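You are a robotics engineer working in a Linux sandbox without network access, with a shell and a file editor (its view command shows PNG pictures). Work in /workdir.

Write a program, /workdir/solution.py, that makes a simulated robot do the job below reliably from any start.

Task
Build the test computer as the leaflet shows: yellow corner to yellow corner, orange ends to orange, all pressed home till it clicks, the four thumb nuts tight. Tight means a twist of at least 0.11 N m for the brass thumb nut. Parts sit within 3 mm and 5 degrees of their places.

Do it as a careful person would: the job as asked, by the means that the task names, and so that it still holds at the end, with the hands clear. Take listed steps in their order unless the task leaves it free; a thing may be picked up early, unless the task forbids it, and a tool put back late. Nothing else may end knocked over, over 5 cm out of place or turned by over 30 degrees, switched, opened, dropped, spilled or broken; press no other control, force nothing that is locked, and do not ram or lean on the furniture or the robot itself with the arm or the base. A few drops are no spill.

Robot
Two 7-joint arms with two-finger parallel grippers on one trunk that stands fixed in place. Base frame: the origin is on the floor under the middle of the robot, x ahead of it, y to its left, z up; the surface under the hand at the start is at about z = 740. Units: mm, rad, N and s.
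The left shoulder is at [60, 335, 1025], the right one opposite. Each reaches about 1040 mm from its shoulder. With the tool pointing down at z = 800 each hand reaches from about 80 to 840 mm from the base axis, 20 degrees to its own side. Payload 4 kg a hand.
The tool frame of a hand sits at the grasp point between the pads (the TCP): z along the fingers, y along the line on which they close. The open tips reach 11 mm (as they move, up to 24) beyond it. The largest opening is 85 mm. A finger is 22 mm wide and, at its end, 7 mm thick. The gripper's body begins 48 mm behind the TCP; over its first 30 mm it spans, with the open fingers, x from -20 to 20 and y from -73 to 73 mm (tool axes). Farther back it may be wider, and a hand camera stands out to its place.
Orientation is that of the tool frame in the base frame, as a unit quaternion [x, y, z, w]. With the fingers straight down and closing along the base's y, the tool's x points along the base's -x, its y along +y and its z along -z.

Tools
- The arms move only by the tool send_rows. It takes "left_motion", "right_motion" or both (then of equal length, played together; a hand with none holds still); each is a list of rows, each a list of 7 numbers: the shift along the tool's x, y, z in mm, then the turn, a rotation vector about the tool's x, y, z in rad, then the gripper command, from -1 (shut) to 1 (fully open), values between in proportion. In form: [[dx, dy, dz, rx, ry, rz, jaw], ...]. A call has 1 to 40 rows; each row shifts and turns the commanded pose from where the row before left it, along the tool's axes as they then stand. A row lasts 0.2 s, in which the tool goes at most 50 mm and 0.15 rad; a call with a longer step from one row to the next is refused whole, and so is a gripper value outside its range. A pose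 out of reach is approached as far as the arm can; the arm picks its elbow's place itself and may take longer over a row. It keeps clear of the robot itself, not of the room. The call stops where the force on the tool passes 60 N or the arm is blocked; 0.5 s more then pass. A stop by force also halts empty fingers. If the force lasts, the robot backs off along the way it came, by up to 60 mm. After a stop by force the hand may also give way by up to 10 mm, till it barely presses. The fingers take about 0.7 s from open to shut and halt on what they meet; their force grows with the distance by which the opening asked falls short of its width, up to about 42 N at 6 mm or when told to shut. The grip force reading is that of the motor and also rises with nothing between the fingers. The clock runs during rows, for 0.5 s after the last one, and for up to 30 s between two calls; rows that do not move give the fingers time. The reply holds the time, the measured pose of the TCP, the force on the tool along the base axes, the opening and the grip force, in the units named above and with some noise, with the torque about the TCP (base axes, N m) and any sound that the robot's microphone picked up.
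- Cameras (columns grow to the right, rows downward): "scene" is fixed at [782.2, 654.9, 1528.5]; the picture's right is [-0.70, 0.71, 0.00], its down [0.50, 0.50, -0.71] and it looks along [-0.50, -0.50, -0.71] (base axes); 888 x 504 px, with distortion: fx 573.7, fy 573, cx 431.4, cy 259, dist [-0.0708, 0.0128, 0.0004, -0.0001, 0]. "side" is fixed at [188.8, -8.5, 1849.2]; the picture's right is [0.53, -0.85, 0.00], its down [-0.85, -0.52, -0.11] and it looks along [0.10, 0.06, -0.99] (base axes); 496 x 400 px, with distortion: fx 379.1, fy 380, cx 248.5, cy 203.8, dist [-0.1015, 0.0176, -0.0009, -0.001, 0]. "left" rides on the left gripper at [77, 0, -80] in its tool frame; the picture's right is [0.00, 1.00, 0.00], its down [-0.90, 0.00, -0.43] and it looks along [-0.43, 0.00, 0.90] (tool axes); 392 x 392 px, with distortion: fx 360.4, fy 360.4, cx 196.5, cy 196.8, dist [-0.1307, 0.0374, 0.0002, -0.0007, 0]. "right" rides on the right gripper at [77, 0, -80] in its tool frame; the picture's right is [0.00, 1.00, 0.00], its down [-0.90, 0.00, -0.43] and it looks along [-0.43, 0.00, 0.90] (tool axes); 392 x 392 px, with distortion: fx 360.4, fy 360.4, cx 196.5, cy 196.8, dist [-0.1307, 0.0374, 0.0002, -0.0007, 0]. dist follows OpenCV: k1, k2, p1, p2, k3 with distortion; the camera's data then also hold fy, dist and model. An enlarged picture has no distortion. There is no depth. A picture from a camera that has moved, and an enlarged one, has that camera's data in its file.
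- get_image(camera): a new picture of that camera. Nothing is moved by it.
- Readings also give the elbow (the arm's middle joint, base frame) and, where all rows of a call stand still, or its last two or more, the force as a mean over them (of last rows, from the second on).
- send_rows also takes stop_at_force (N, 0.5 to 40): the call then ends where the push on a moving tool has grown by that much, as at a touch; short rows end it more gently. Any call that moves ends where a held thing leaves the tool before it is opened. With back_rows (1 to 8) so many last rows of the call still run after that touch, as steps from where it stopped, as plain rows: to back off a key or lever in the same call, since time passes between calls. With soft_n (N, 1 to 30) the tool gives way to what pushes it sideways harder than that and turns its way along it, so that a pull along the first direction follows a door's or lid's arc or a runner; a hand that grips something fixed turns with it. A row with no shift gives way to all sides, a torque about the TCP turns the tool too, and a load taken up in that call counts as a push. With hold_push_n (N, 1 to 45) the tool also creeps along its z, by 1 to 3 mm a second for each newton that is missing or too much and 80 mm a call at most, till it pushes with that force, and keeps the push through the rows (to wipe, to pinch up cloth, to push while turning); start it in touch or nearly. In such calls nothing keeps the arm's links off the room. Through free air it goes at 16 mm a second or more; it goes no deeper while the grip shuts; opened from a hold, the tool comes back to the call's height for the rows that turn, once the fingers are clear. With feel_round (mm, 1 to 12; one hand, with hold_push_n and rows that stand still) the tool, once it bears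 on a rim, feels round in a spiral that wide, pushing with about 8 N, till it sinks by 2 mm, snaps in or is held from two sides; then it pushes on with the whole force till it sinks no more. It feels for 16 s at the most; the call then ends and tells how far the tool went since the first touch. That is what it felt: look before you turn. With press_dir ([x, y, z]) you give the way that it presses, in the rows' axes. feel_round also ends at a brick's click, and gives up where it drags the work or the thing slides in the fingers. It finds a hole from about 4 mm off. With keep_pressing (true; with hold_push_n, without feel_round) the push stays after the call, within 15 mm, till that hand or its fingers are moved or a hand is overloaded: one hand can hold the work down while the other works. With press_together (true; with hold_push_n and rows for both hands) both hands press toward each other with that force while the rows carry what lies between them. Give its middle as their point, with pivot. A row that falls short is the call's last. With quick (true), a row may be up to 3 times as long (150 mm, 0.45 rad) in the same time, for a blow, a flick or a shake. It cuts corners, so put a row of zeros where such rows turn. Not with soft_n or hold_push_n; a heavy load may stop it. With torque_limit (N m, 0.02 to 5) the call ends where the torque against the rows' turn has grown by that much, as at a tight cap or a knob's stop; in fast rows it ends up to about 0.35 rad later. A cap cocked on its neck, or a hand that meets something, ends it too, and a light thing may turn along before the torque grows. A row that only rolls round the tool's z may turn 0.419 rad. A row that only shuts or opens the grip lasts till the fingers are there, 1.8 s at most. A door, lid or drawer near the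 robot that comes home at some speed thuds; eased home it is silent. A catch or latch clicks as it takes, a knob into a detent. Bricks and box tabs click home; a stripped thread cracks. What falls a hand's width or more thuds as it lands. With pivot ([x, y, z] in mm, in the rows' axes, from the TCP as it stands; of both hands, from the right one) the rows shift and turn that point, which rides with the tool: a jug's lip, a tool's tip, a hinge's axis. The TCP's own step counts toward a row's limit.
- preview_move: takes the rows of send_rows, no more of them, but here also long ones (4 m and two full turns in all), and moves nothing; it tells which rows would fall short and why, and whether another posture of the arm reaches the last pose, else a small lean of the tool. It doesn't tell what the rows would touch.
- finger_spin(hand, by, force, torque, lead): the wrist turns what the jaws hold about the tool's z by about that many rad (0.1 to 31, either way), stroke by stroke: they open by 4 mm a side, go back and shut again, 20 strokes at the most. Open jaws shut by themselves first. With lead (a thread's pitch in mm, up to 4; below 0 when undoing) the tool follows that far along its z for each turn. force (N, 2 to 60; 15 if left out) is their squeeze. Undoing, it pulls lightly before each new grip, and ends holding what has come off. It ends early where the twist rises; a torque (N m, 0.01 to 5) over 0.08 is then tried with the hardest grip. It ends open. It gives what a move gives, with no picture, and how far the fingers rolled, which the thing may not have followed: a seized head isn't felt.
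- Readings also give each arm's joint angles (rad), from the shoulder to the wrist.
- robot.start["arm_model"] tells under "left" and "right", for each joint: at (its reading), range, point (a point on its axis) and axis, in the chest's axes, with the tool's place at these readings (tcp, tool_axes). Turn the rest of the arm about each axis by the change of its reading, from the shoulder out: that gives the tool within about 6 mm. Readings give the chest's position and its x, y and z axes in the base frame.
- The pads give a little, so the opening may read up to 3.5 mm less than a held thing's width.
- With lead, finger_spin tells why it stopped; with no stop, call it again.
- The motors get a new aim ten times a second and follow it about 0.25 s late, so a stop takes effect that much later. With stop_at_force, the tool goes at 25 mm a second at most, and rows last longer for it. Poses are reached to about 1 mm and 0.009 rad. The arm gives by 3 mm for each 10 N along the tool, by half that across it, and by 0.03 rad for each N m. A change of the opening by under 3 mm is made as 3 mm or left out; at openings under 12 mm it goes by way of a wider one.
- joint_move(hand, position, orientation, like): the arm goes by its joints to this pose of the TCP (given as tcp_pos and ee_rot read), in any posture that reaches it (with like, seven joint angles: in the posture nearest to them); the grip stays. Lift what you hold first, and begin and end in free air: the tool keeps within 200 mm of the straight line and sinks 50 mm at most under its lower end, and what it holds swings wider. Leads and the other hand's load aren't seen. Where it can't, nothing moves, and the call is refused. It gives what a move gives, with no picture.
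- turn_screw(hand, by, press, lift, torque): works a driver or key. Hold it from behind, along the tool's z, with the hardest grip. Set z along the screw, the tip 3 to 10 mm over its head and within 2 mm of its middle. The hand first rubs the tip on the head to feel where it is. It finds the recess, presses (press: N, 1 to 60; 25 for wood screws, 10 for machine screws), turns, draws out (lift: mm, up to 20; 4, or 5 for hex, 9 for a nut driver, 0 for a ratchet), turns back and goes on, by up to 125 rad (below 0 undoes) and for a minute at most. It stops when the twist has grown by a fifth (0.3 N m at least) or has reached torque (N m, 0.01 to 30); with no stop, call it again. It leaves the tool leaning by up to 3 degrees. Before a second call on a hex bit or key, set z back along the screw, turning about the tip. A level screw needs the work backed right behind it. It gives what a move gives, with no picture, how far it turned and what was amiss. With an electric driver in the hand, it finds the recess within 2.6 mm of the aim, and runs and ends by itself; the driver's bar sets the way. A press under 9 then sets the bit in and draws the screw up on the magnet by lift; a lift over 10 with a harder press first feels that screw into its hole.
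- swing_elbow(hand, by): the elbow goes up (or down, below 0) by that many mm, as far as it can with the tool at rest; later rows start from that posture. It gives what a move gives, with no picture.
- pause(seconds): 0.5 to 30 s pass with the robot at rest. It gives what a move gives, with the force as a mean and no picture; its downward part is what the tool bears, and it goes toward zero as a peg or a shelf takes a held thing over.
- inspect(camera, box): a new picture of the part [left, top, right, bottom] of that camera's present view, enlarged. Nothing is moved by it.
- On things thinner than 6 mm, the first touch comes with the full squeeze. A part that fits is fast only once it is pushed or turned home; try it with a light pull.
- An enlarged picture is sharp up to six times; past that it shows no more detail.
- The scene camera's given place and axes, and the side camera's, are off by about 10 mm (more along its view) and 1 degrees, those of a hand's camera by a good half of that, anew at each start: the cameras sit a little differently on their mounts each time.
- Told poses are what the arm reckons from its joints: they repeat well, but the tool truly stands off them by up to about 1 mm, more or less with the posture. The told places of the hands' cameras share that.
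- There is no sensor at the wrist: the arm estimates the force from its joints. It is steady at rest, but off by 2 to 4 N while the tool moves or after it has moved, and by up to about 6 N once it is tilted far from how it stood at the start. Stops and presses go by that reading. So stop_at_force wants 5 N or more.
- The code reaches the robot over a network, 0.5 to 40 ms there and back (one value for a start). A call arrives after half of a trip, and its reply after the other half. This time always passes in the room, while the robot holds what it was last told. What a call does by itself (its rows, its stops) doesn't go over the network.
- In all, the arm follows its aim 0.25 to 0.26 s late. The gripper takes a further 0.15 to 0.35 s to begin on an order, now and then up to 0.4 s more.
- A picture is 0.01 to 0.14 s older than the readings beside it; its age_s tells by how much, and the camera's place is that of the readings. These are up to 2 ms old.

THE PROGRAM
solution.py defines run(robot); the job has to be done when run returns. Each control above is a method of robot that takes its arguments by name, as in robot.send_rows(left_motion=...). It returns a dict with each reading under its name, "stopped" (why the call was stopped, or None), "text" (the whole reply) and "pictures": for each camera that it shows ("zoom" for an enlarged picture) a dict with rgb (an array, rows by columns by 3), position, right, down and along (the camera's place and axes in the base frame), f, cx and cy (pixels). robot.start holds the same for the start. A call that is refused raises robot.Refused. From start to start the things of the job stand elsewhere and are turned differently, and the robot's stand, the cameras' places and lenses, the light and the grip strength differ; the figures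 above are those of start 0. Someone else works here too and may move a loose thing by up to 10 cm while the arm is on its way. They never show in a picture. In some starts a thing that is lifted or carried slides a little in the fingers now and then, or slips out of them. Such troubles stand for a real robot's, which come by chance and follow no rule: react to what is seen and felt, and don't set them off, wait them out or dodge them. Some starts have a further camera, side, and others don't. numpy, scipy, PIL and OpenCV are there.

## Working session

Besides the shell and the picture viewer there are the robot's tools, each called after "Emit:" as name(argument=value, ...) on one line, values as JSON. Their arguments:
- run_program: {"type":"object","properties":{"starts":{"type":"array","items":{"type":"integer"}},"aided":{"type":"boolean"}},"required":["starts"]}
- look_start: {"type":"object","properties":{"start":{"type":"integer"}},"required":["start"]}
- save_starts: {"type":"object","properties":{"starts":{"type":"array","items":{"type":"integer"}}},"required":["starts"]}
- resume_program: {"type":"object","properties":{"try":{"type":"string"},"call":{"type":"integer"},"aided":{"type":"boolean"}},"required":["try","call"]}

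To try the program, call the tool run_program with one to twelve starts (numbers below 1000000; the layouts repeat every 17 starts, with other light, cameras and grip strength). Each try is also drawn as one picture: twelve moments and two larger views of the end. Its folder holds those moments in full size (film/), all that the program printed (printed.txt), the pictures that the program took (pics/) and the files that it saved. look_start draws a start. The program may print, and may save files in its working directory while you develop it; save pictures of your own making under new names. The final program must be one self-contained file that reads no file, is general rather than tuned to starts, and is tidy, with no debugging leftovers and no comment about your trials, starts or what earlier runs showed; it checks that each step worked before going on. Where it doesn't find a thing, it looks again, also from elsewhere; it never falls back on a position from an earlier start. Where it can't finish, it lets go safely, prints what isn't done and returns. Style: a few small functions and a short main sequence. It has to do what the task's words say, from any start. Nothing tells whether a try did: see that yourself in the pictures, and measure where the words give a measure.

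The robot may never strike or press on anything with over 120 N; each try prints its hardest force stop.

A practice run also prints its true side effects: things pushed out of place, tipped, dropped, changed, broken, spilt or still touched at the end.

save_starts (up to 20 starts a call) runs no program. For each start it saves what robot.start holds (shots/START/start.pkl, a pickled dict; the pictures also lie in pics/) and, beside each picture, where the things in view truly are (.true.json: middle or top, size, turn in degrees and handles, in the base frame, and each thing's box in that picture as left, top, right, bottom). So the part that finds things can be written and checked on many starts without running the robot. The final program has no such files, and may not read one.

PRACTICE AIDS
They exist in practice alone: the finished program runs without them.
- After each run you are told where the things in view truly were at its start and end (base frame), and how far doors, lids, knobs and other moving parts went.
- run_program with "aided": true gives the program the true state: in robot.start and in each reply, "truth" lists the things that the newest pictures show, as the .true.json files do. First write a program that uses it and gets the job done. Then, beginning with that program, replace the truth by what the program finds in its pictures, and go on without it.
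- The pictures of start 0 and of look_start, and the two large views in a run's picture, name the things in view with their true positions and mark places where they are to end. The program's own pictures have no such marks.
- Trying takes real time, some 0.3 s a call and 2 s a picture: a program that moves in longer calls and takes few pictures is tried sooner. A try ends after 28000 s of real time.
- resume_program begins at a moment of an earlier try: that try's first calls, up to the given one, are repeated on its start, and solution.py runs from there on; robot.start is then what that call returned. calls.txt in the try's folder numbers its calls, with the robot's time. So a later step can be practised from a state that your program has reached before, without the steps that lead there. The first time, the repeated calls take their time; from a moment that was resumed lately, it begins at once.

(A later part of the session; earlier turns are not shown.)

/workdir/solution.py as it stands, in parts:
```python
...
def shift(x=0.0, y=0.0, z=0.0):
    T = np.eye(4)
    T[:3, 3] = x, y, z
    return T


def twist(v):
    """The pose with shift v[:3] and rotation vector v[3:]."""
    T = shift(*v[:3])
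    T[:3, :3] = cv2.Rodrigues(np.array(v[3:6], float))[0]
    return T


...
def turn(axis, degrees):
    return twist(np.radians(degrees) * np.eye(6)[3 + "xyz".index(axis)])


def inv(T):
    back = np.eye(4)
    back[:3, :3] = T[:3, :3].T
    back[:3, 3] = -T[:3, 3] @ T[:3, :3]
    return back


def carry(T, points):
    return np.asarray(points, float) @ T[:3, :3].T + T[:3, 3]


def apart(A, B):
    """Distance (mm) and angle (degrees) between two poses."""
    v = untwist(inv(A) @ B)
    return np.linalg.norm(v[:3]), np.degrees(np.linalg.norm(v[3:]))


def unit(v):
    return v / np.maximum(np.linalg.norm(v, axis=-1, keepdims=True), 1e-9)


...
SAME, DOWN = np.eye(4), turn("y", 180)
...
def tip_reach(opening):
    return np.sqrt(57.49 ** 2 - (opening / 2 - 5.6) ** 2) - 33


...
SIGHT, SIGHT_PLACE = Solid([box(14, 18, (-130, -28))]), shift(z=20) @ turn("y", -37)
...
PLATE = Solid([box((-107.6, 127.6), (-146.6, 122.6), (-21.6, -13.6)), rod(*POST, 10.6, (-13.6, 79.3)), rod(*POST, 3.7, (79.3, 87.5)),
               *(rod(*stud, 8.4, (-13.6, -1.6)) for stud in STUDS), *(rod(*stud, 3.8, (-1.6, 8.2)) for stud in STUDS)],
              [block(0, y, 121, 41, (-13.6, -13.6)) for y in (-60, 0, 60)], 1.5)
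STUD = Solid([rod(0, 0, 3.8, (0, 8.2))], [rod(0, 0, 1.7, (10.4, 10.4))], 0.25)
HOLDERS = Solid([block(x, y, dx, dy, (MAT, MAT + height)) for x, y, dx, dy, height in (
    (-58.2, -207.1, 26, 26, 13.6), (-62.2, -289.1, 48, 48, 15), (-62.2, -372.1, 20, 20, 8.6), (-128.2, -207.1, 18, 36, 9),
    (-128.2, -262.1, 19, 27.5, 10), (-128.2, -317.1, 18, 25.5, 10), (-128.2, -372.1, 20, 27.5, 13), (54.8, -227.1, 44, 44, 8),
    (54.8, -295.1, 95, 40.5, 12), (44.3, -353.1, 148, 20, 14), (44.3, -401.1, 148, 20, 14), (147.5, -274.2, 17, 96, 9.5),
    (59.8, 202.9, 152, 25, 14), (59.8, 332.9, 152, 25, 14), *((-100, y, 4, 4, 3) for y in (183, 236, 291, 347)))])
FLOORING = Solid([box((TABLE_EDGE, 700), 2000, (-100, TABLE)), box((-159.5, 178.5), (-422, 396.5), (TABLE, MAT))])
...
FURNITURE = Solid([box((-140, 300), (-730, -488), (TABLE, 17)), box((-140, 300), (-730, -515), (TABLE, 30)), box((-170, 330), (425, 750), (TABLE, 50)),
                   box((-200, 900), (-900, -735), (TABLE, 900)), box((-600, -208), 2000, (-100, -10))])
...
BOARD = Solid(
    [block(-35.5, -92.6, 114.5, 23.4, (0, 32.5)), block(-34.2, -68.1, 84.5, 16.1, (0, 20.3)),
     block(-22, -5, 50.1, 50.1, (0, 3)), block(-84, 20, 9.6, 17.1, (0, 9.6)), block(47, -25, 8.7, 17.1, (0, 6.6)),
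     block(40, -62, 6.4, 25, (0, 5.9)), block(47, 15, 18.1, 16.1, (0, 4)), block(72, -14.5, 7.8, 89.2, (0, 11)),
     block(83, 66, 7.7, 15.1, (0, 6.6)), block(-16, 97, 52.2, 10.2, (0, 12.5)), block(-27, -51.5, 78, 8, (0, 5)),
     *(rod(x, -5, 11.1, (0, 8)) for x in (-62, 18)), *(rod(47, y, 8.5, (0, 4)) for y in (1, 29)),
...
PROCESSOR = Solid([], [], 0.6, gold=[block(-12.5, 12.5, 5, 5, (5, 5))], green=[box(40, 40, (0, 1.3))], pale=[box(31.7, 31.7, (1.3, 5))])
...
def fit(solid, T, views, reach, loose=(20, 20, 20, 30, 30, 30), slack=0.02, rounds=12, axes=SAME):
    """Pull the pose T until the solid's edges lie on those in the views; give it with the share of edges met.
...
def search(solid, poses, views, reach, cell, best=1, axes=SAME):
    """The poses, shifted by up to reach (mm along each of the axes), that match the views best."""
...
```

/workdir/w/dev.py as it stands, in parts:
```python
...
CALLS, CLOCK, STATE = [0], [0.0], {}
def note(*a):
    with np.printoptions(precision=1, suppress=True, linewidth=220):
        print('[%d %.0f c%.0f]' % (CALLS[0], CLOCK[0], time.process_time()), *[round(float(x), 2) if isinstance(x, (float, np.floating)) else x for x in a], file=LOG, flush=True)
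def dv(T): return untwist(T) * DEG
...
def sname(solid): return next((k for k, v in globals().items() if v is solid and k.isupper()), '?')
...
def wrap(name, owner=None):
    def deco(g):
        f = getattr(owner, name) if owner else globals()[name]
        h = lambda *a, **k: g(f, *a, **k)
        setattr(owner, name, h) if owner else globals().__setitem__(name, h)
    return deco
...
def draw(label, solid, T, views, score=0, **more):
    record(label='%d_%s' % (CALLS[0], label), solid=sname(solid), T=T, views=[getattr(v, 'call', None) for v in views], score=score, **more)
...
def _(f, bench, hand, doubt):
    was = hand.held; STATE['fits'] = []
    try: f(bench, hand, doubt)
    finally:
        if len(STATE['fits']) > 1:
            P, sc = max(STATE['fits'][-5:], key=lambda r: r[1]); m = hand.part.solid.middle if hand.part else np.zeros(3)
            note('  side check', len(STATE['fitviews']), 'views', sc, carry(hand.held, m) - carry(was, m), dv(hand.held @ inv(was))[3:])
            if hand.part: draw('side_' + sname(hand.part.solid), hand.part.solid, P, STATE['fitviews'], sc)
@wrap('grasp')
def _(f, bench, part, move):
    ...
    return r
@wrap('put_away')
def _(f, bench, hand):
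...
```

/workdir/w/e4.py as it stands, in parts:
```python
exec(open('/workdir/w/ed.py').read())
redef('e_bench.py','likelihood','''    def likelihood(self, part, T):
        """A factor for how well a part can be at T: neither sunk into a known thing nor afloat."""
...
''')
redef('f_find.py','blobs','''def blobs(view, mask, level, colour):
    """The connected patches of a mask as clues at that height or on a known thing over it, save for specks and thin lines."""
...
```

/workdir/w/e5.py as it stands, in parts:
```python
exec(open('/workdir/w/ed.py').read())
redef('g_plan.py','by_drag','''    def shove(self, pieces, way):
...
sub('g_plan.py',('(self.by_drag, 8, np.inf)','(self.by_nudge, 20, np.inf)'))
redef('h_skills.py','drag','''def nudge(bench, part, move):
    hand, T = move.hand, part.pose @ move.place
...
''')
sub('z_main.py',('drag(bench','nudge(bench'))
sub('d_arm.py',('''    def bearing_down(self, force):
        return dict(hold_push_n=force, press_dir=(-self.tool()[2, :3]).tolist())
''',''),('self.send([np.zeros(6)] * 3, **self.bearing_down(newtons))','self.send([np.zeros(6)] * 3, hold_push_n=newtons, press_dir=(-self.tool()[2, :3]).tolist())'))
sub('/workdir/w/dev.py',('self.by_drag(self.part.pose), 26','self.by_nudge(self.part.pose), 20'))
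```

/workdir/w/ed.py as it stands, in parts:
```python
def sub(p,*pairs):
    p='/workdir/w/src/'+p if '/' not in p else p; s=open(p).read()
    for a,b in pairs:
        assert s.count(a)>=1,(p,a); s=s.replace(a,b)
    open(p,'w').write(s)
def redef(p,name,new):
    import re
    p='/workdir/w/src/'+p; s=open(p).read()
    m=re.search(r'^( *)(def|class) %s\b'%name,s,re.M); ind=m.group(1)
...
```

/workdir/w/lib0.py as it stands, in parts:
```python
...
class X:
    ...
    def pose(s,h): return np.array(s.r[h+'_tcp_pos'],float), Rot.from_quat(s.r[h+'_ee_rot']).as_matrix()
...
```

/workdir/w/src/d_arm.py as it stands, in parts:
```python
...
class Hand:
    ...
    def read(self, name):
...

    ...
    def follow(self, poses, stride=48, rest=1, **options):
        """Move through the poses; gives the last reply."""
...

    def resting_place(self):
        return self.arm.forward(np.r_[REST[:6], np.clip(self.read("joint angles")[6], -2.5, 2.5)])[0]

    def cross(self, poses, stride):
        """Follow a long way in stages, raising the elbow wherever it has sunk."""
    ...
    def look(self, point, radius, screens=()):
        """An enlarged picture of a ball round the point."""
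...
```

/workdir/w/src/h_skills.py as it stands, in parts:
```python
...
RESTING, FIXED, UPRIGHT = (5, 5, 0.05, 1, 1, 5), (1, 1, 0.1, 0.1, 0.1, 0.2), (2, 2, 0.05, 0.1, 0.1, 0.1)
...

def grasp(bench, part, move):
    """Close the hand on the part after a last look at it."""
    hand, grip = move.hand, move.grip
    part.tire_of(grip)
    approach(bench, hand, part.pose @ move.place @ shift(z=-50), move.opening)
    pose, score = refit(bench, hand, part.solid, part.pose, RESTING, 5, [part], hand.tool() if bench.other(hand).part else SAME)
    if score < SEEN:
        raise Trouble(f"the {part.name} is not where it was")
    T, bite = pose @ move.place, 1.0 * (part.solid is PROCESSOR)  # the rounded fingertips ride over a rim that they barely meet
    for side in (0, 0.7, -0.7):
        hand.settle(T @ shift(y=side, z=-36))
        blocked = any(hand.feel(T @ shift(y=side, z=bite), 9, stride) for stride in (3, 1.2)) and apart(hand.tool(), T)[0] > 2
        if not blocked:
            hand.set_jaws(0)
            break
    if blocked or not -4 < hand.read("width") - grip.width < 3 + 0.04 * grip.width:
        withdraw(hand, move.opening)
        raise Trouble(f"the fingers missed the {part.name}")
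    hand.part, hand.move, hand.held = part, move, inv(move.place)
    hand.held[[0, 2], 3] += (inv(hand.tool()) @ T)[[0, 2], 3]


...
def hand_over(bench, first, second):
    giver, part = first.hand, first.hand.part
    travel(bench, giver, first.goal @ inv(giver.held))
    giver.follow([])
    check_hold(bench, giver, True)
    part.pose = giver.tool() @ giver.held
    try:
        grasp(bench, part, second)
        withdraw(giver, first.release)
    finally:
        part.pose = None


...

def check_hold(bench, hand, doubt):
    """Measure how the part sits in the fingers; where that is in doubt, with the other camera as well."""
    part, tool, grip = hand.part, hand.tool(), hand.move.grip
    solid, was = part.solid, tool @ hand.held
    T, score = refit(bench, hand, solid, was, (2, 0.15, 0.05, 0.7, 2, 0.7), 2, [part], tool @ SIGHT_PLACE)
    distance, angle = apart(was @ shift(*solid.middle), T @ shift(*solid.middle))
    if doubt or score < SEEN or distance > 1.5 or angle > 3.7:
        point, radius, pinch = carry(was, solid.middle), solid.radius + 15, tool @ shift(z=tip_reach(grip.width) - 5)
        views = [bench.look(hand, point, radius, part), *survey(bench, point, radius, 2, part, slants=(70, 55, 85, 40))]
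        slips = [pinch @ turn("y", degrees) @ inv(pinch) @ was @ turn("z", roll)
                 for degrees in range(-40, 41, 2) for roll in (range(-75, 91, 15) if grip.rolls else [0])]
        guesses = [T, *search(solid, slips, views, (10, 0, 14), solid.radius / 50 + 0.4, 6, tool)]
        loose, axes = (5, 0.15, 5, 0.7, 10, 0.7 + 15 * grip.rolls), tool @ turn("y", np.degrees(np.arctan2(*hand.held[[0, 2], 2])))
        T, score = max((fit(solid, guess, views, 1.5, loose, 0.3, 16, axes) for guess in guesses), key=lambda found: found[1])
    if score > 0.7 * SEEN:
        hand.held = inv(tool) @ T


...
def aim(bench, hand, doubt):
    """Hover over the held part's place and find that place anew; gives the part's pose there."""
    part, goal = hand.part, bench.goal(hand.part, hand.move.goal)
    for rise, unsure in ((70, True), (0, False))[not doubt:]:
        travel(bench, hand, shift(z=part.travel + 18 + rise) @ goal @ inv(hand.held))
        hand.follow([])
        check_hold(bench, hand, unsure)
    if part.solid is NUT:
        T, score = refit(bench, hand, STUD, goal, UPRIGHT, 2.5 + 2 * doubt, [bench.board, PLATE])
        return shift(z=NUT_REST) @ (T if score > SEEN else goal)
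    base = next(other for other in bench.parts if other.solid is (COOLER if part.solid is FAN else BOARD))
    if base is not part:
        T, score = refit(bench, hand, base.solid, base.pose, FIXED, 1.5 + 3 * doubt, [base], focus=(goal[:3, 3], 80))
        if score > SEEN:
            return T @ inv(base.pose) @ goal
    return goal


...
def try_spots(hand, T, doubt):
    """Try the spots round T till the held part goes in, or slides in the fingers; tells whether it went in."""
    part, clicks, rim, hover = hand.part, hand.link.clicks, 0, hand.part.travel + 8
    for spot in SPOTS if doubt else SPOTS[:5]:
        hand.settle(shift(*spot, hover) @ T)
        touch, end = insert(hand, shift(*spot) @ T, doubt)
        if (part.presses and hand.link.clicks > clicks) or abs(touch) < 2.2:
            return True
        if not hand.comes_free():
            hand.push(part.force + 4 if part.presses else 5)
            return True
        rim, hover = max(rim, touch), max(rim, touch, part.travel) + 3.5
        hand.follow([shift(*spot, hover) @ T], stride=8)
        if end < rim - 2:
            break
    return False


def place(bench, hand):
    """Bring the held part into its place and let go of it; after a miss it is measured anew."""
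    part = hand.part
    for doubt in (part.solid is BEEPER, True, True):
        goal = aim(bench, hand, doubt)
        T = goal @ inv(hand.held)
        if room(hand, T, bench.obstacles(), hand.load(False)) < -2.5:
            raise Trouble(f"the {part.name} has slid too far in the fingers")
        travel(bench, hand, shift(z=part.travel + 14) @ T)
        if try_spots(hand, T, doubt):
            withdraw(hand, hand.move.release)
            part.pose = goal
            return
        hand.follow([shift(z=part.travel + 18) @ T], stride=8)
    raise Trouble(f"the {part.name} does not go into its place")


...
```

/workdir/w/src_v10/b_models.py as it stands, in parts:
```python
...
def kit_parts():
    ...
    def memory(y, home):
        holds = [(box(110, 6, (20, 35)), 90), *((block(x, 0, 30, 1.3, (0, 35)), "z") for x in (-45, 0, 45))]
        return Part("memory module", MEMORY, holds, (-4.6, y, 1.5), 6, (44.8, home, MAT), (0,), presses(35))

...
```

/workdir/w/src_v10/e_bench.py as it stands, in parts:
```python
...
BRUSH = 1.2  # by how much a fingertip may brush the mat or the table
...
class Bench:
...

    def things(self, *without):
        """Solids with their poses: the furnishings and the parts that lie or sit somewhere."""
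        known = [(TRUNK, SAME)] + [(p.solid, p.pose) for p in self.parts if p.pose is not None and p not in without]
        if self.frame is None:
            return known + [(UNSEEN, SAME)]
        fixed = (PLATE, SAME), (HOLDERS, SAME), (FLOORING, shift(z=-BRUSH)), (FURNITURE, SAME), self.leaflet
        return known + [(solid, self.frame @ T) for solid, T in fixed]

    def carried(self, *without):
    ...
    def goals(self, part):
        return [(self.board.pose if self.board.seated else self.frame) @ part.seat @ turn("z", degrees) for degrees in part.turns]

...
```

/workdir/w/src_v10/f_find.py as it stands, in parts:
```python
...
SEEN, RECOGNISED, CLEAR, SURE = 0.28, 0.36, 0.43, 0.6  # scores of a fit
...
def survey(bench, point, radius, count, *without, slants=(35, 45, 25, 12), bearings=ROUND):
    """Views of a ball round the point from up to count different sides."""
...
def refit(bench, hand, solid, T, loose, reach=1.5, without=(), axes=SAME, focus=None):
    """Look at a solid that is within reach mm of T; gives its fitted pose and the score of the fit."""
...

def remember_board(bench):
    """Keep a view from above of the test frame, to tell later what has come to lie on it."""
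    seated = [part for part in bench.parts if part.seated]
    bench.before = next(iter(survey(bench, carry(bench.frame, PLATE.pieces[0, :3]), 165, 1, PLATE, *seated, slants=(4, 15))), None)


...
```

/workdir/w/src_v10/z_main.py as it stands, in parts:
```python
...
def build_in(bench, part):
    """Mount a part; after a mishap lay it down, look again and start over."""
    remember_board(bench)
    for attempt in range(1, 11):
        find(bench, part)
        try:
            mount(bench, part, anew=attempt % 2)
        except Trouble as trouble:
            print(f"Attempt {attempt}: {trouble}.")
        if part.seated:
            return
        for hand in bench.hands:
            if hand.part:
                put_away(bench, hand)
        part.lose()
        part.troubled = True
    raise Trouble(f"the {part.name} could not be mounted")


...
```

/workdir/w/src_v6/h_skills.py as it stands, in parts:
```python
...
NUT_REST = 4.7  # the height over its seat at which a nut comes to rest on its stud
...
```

View /workdir/w/a.png

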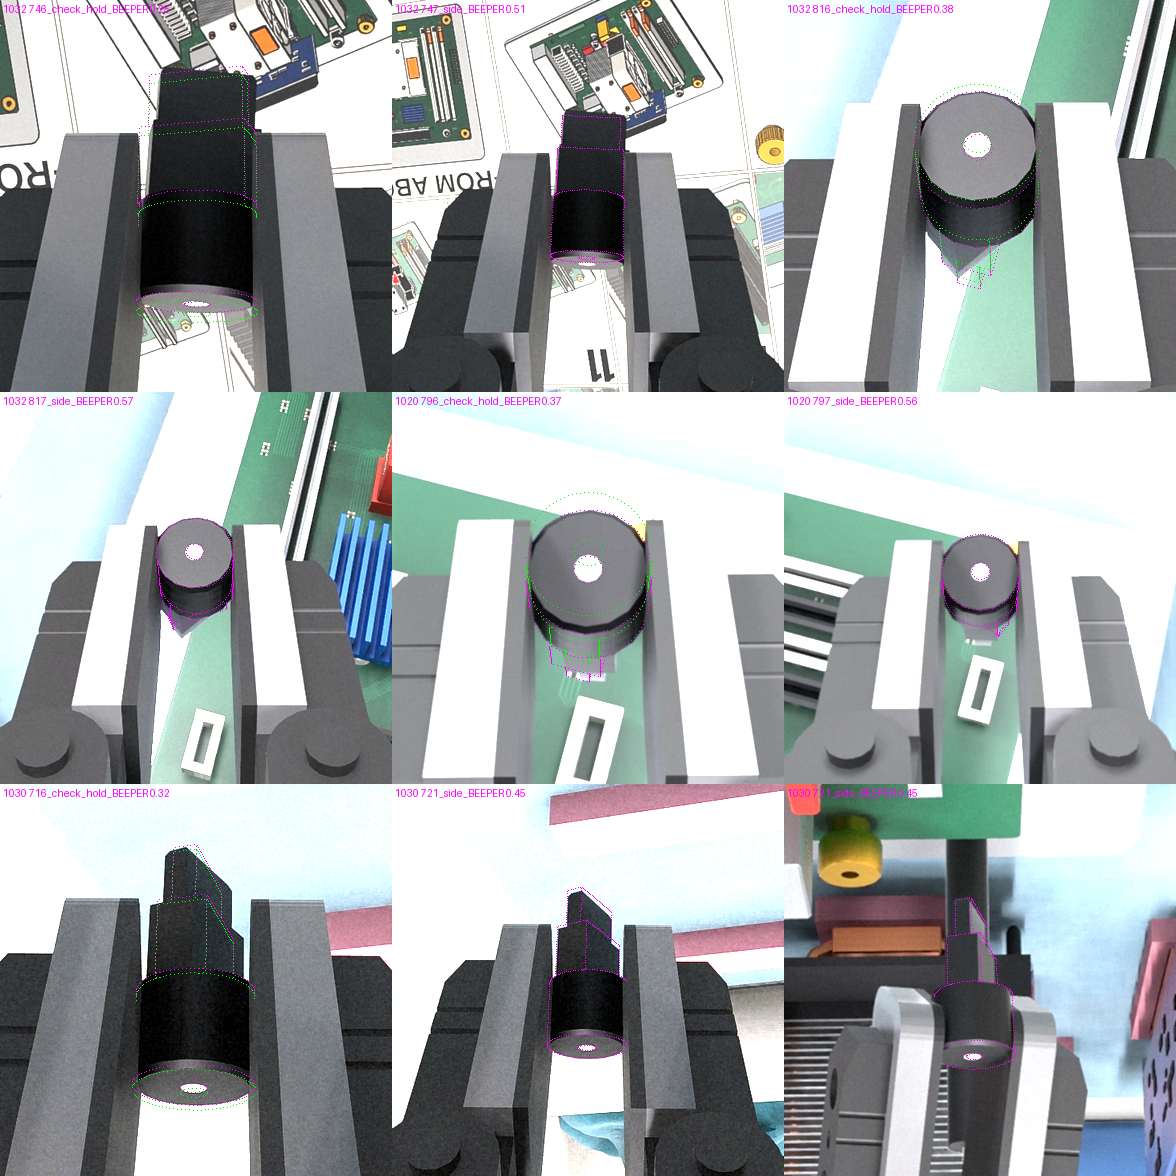

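```bash
cd /workdir; cat > /tmp/e.py <<'E'
exec(open('/workdir/w/ed.py').read())
sub('e_bench.py',
("""        fixed = (PLATE, SAME), (HOLDERS, SAME), (FLOORING, shift(z=-BRUSH)), (FURNITURE, SAME), self.leaflet
        return known + [(solid, self.frame @ T) for solid, T in fixed]
""","""        fixed = (HOLDERS, SAME), (FLOORING, shift(z=-BRUSH)), (FURNITURE, SAME), self.leaflet
        return known + [(PLATE, self.plate())] + [(solid, self.frame @ T) for solid, T in fixed]
"""),
("""    def things(self, *without):""","""    def plate(self):
        return self.board.pose if self.board.seated else self.frame

    def things(self, *without):"""),
("(self.board.pose if self.board.seated else self.frame) @ part.seat","self.plate() @ part.seat"))
redef('f_find.py','remember_board','''def overlook(bench):
    """A view from above of the test frame, if one is to be had. That stands loose, so what sits on it is placed anew."""
    board, seated = bench.board, [part for part in bench.parts if part.seated]
    views = survey(bench, carry(bench.frame, PLATE.pieces[0, :3]), 165, 1, PLATE, *seated, slants=(4, 15))
    if views and seated:
        views[0].screens += [(part.solid, part.pose) for part in seated if part is not board]
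        guess = search(BOARD, [board.pose @ turn("z", degrees) for degrees in range(-8, 9)], views, (24, 24, 0), 2)[0]
        T, score = fit(BOARD, guess, views, 3, (5, 5, 0.01, 0.01, 0.01, 5), rounds=16)
        slide = T @ inv(board.pose)
        for part in seated if score > RECOGNISED else ():
            part.pose = slide @ part.pose
    return views[0] if views else None
''')
sub('z_main.py',
("""    remember_board(bench)
    for attempt in range(1, 11):
""","""    bench.before = overlook(bench)
    for attempt in range(1, 16):
"""),
("""        part.troubled = True
""","""        part.troubled = True
        overlook(bench)
"""))
sub('h_skills.py',
("""def grasp(bench, part, move):""",'''def levelled(solid, T):
    """The pose T with those of its axes made level that nearly are."""
    middle, slopes = shift(*carry(T, solid.middle)), T[2, :3] * (np.abs(T[2, :3]) < 0.026)
    return middle @ twist((0, 0, 0, *np.cross((0, 0, 1), T[:3, :3] @ slopes))) @ inv(middle) @ T


def grasp(bench, part, move):'''),
("""    T, bite = pose @ move.place, 1.0 * (part.solid is PROCESSOR)  # the rounded fingertips ride over a rim that they barely meet
""","""    T = (levelled(part.solid, pose) if part.large else pose) @ move.place
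    bite = 1.0 * (part.solid is PROCESSOR)  # the rounded fingertips ride over a rim that they barely meet
"""),
("""        T, score = refit(bench, hand, STUD, goal, UPRIGHT, 2.5 + 2 * doubt, [bench.board, PLATE])
        return shift(z=NUT_REST) @ (T if score > SEEN else goal)""",
"""        T, score = refit(bench, hand, STUD, goal, UPRIGHT, 2.5 + 2 * doubt, [bench.board, PLATE])
        return shift(z=NUT_REST) @ (T if score > RECOGNISED else goal)"""),
("FIXED, 1.5 + 3 * doubt, [base]","FIXED, 3 + 2 * doubt, [base]"),
("""        rim, hover = max(rim, touch), max(rim, touch, part.travel) + 3.5
        hand.follow([shift(*spot, hover) @ T], stride=8)
        if end < rim - 2:
            break
    return False
""","""        rim, hover = max(rim, touch), max(rim, touch, part.travel) + 3.5
        if end < rim - 2:
            break
        hand.rise_to(T[2, 3] + hover)
    hand.rise_to(T[2, 3] + part.travel + 18)
    return False
"""),
("""        hand.follow([shift(z=part.travel + 18) @ T], stride=8)
""",""))
redef('h_skills.py','check_hold','''def check_hold(bench, hand, doubt):
    """Measure how the part sits in the fingers; where that is in doubt, with the other camera as well."""
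    part, tool = hand.part, hand.tool()
    solid, was = part.solid, tool @ hand.held
    view = bench.look(hand, carry(was, solid.middle), solid.radius + 5, part)
    (T, score), (unturned, _) = (fit(solid, was, [view], 2, (2, 0.15, 0.05, *loose), rounds=16, axes=tool @ SIGHT_PLACE)
                                 for loose in ((0.7, 2, 0.7), (0.001, 0.001, 0.001)))
    distance, angle = apart(was @ shift(*solid.middle), T @ shift(*solid.middle))
    if doubt or score < SEEN or distance > 1.5 or angle > (2.3 if part.large else 3.7):
        T, score = measure_slip(bench, hand, T)
    elif part.large:
        T = unturned
    if score > 0.7 * SEEN:
        hand.held = inv(tool) @ T
''')
sub('h_skills.py',("def check_hold(",'''def measure_slip(bench, hand, guess):
    """The held part's pose, however far it has slid or turned between the pads; with the score of that fit."""
    part, tool, grip = hand.part, hand.tool(), hand.move.grip
    solid, was = part.solid, tool @ hand.held
    point, radius, pinch = carry(was, solid.middle), solid.radius + 15, tool @ shift(z=tip_reach(grip.width) - 5)
    views = [bench.look(hand, point, radius, part), *survey(bench, point, radius, 2, part, slants=(70, 55, 85, 40))]
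    slips = [pinch @ turn("y", degrees) @ inv(pinch) @ was @ turn("z", roll)
             for degrees in range(-40, 41, 2) for roll in (range(-75, 91, 15) if grip.rolls else [0])]
    guesses = [guess, *search(solid, slips, views, (10, 0, 14), solid.radius / 50 + 0.4, 6, tool)]
    loose, axes = (5, 0.15, 5, 0.7, 10, 0.7 + 15 * grip.rolls), tool @ turn("y", np.degrees(np.arctan2(*hand.held[[0, 2], 2])))
    T, score = max((fit(solid, start, views, 1.5, loose, 0.3, 16, axes) for start in guesses), key=lambda found: found[1])
    if len(views) == 1 and not part.large:  # one view does not tell how far away a small thing is
        ray = unit(carry(T, solid.middle) - views[0].pose[:3, 3])
        T = shift(*ray * (ray @ (point - carry(T, solid.middle)))) @ T
    return T, score


def check_hold('''))
sub('d_arm.py',("""    def resting_place(self):""","""    def rise_to(self, height):
        self.follow([shift(z=height - self.tool()[2, 3]) @ self.tool()], stride=8)

    def resting_place(self):"""))
sub('/workdir/w/dev.py',
("""        if len(STATE['fits']) > 1:
            P, sc = max(STATE['fits'][-5:], key=lambda r: r[1]); m = hand.part.solid.middle if hand.part else np.zeros(3)
            note('  side check', len(STATE['fitviews']), 'views', sc, carry(hand.held, m) - carry(was, m), dv(hand.held @ inv(was))[3:])
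            if hand.part: draw('side_' + sname(hand.part.solid), hand.part.solid, P, STATE['fitviews'], sc)
""","""        if hand.part and STATE['fits']:
            side = len(STATE['fits']) > 2
            P, sc = max(STATE['fits'][-5:], key=lambda r: r[1]); m = hand.part.solid.middle
            free = '' if side else 'free %s %.2f/%.2f' % (np.round(dv(inv(hand.tool()) @ STATE['fits'][0][0] @ inv(was))[3:], 1), STATE['fits'][0][1], STATE['fits'][1][1])
            note('  side check' if side else '  hold', len(STATE['fitviews']), 'views', sc, carry(hand.held, m) - carry(was, m), dv(hand.held @ inv(was))[3:], free)
            draw(('side_' if side else 'check_hold_') + sname(hand.part.solid), hand.part.solid, hand.tool() @ hand.held, STATE['fitviews'], sc, T0=hand.tool() @ was)
"""),
("@wrap('put_away')","""@wrap('overlook')
def _(f, bench):
    was = bench.plate(); STATE['fits'] = []; r = f(bench)
    if STATE['fits']: note('  overlook', r.hand.side, dv(inv(was) @ bench.plate())[[0, 1, 5]], 'at', dv(inv(bench.frame) @ bench.plate())[[0, 1, 5]], STATE['fits'][-1][1])
    return r
@wrap('put_away')"""))
E
python3 /tmp/e.py && w/build.sh 'WALL=80' && grep -n "remember_board" solution.py; sed -n '/^def try_spots/,/^def press/p' w/src/h_skills.py
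```

```text
def try_spots(hand, T, doubt):
    """Try the spots round T till the held part goes in, or slides in the fingers; tells whether it went in."""
    part, clicks, rim, hover = hand.part, hand.link.clicks, 0, hand.part.travel + 8
    for spot in SPOTS if doubt else SPOTS[:5]:
        hand.settle(shift(*spot, hover) @ T)
        touch, end = insert(hand, shift(*spot) @ T, doubt)
        if (part.presses and hand.link.clicks > clicks) or abs(touch) < 2.2:
            return True
        if not hand.comes_free():
            hand.push(part.force + 4 if part.presses else 5)
            return True
        rim, hover = max(rim, touch), max(rim, touch, part.travel) + 3.5
        if end < rim - 2:
            break
        hand.rise_to(T[2, 3] + hover)
    hand.rise_to(T[2, 3] + part.travel + 18)
    return False


def place(bench, hand):
    """Bring the held part into its place and let go of it; after a miss it is measured anew."""
    part = hand.part
    for doubt in (part.solid is BEEPER, True, True):
        goal = aim(bench, hand, doubt)
        T = goal @ inv(hand.held)
        if room(hand, T, bench.obstacles(), hand.load(False)) < -2.5:
            raise Trouble(f"the {part.name} has slid too far in the fingers")
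        travel(bench, hand, shift(z=part.travel + 14) @ T)
        if try_spots(hand, T, doubt):
            withdraw(hand, hand.move.release)
            part.pose = goal
            return
    raise Trouble(f"the {part.name} does not go into its place")


def press(bench, part):
```

```bash
cd /workdir; sed -i 's/(-4.6, y, 1.5), 6/(-5, y, 1.5), 6/' w/src/b_models.py; w/build.sh 'WALL=80'; cp -r w/src w/src_v11; df -h /workdir | tail -1; du -sh runs
```

```text
/dev/vda        252G  6.5G   75G   9% /
4.9G	runs
```

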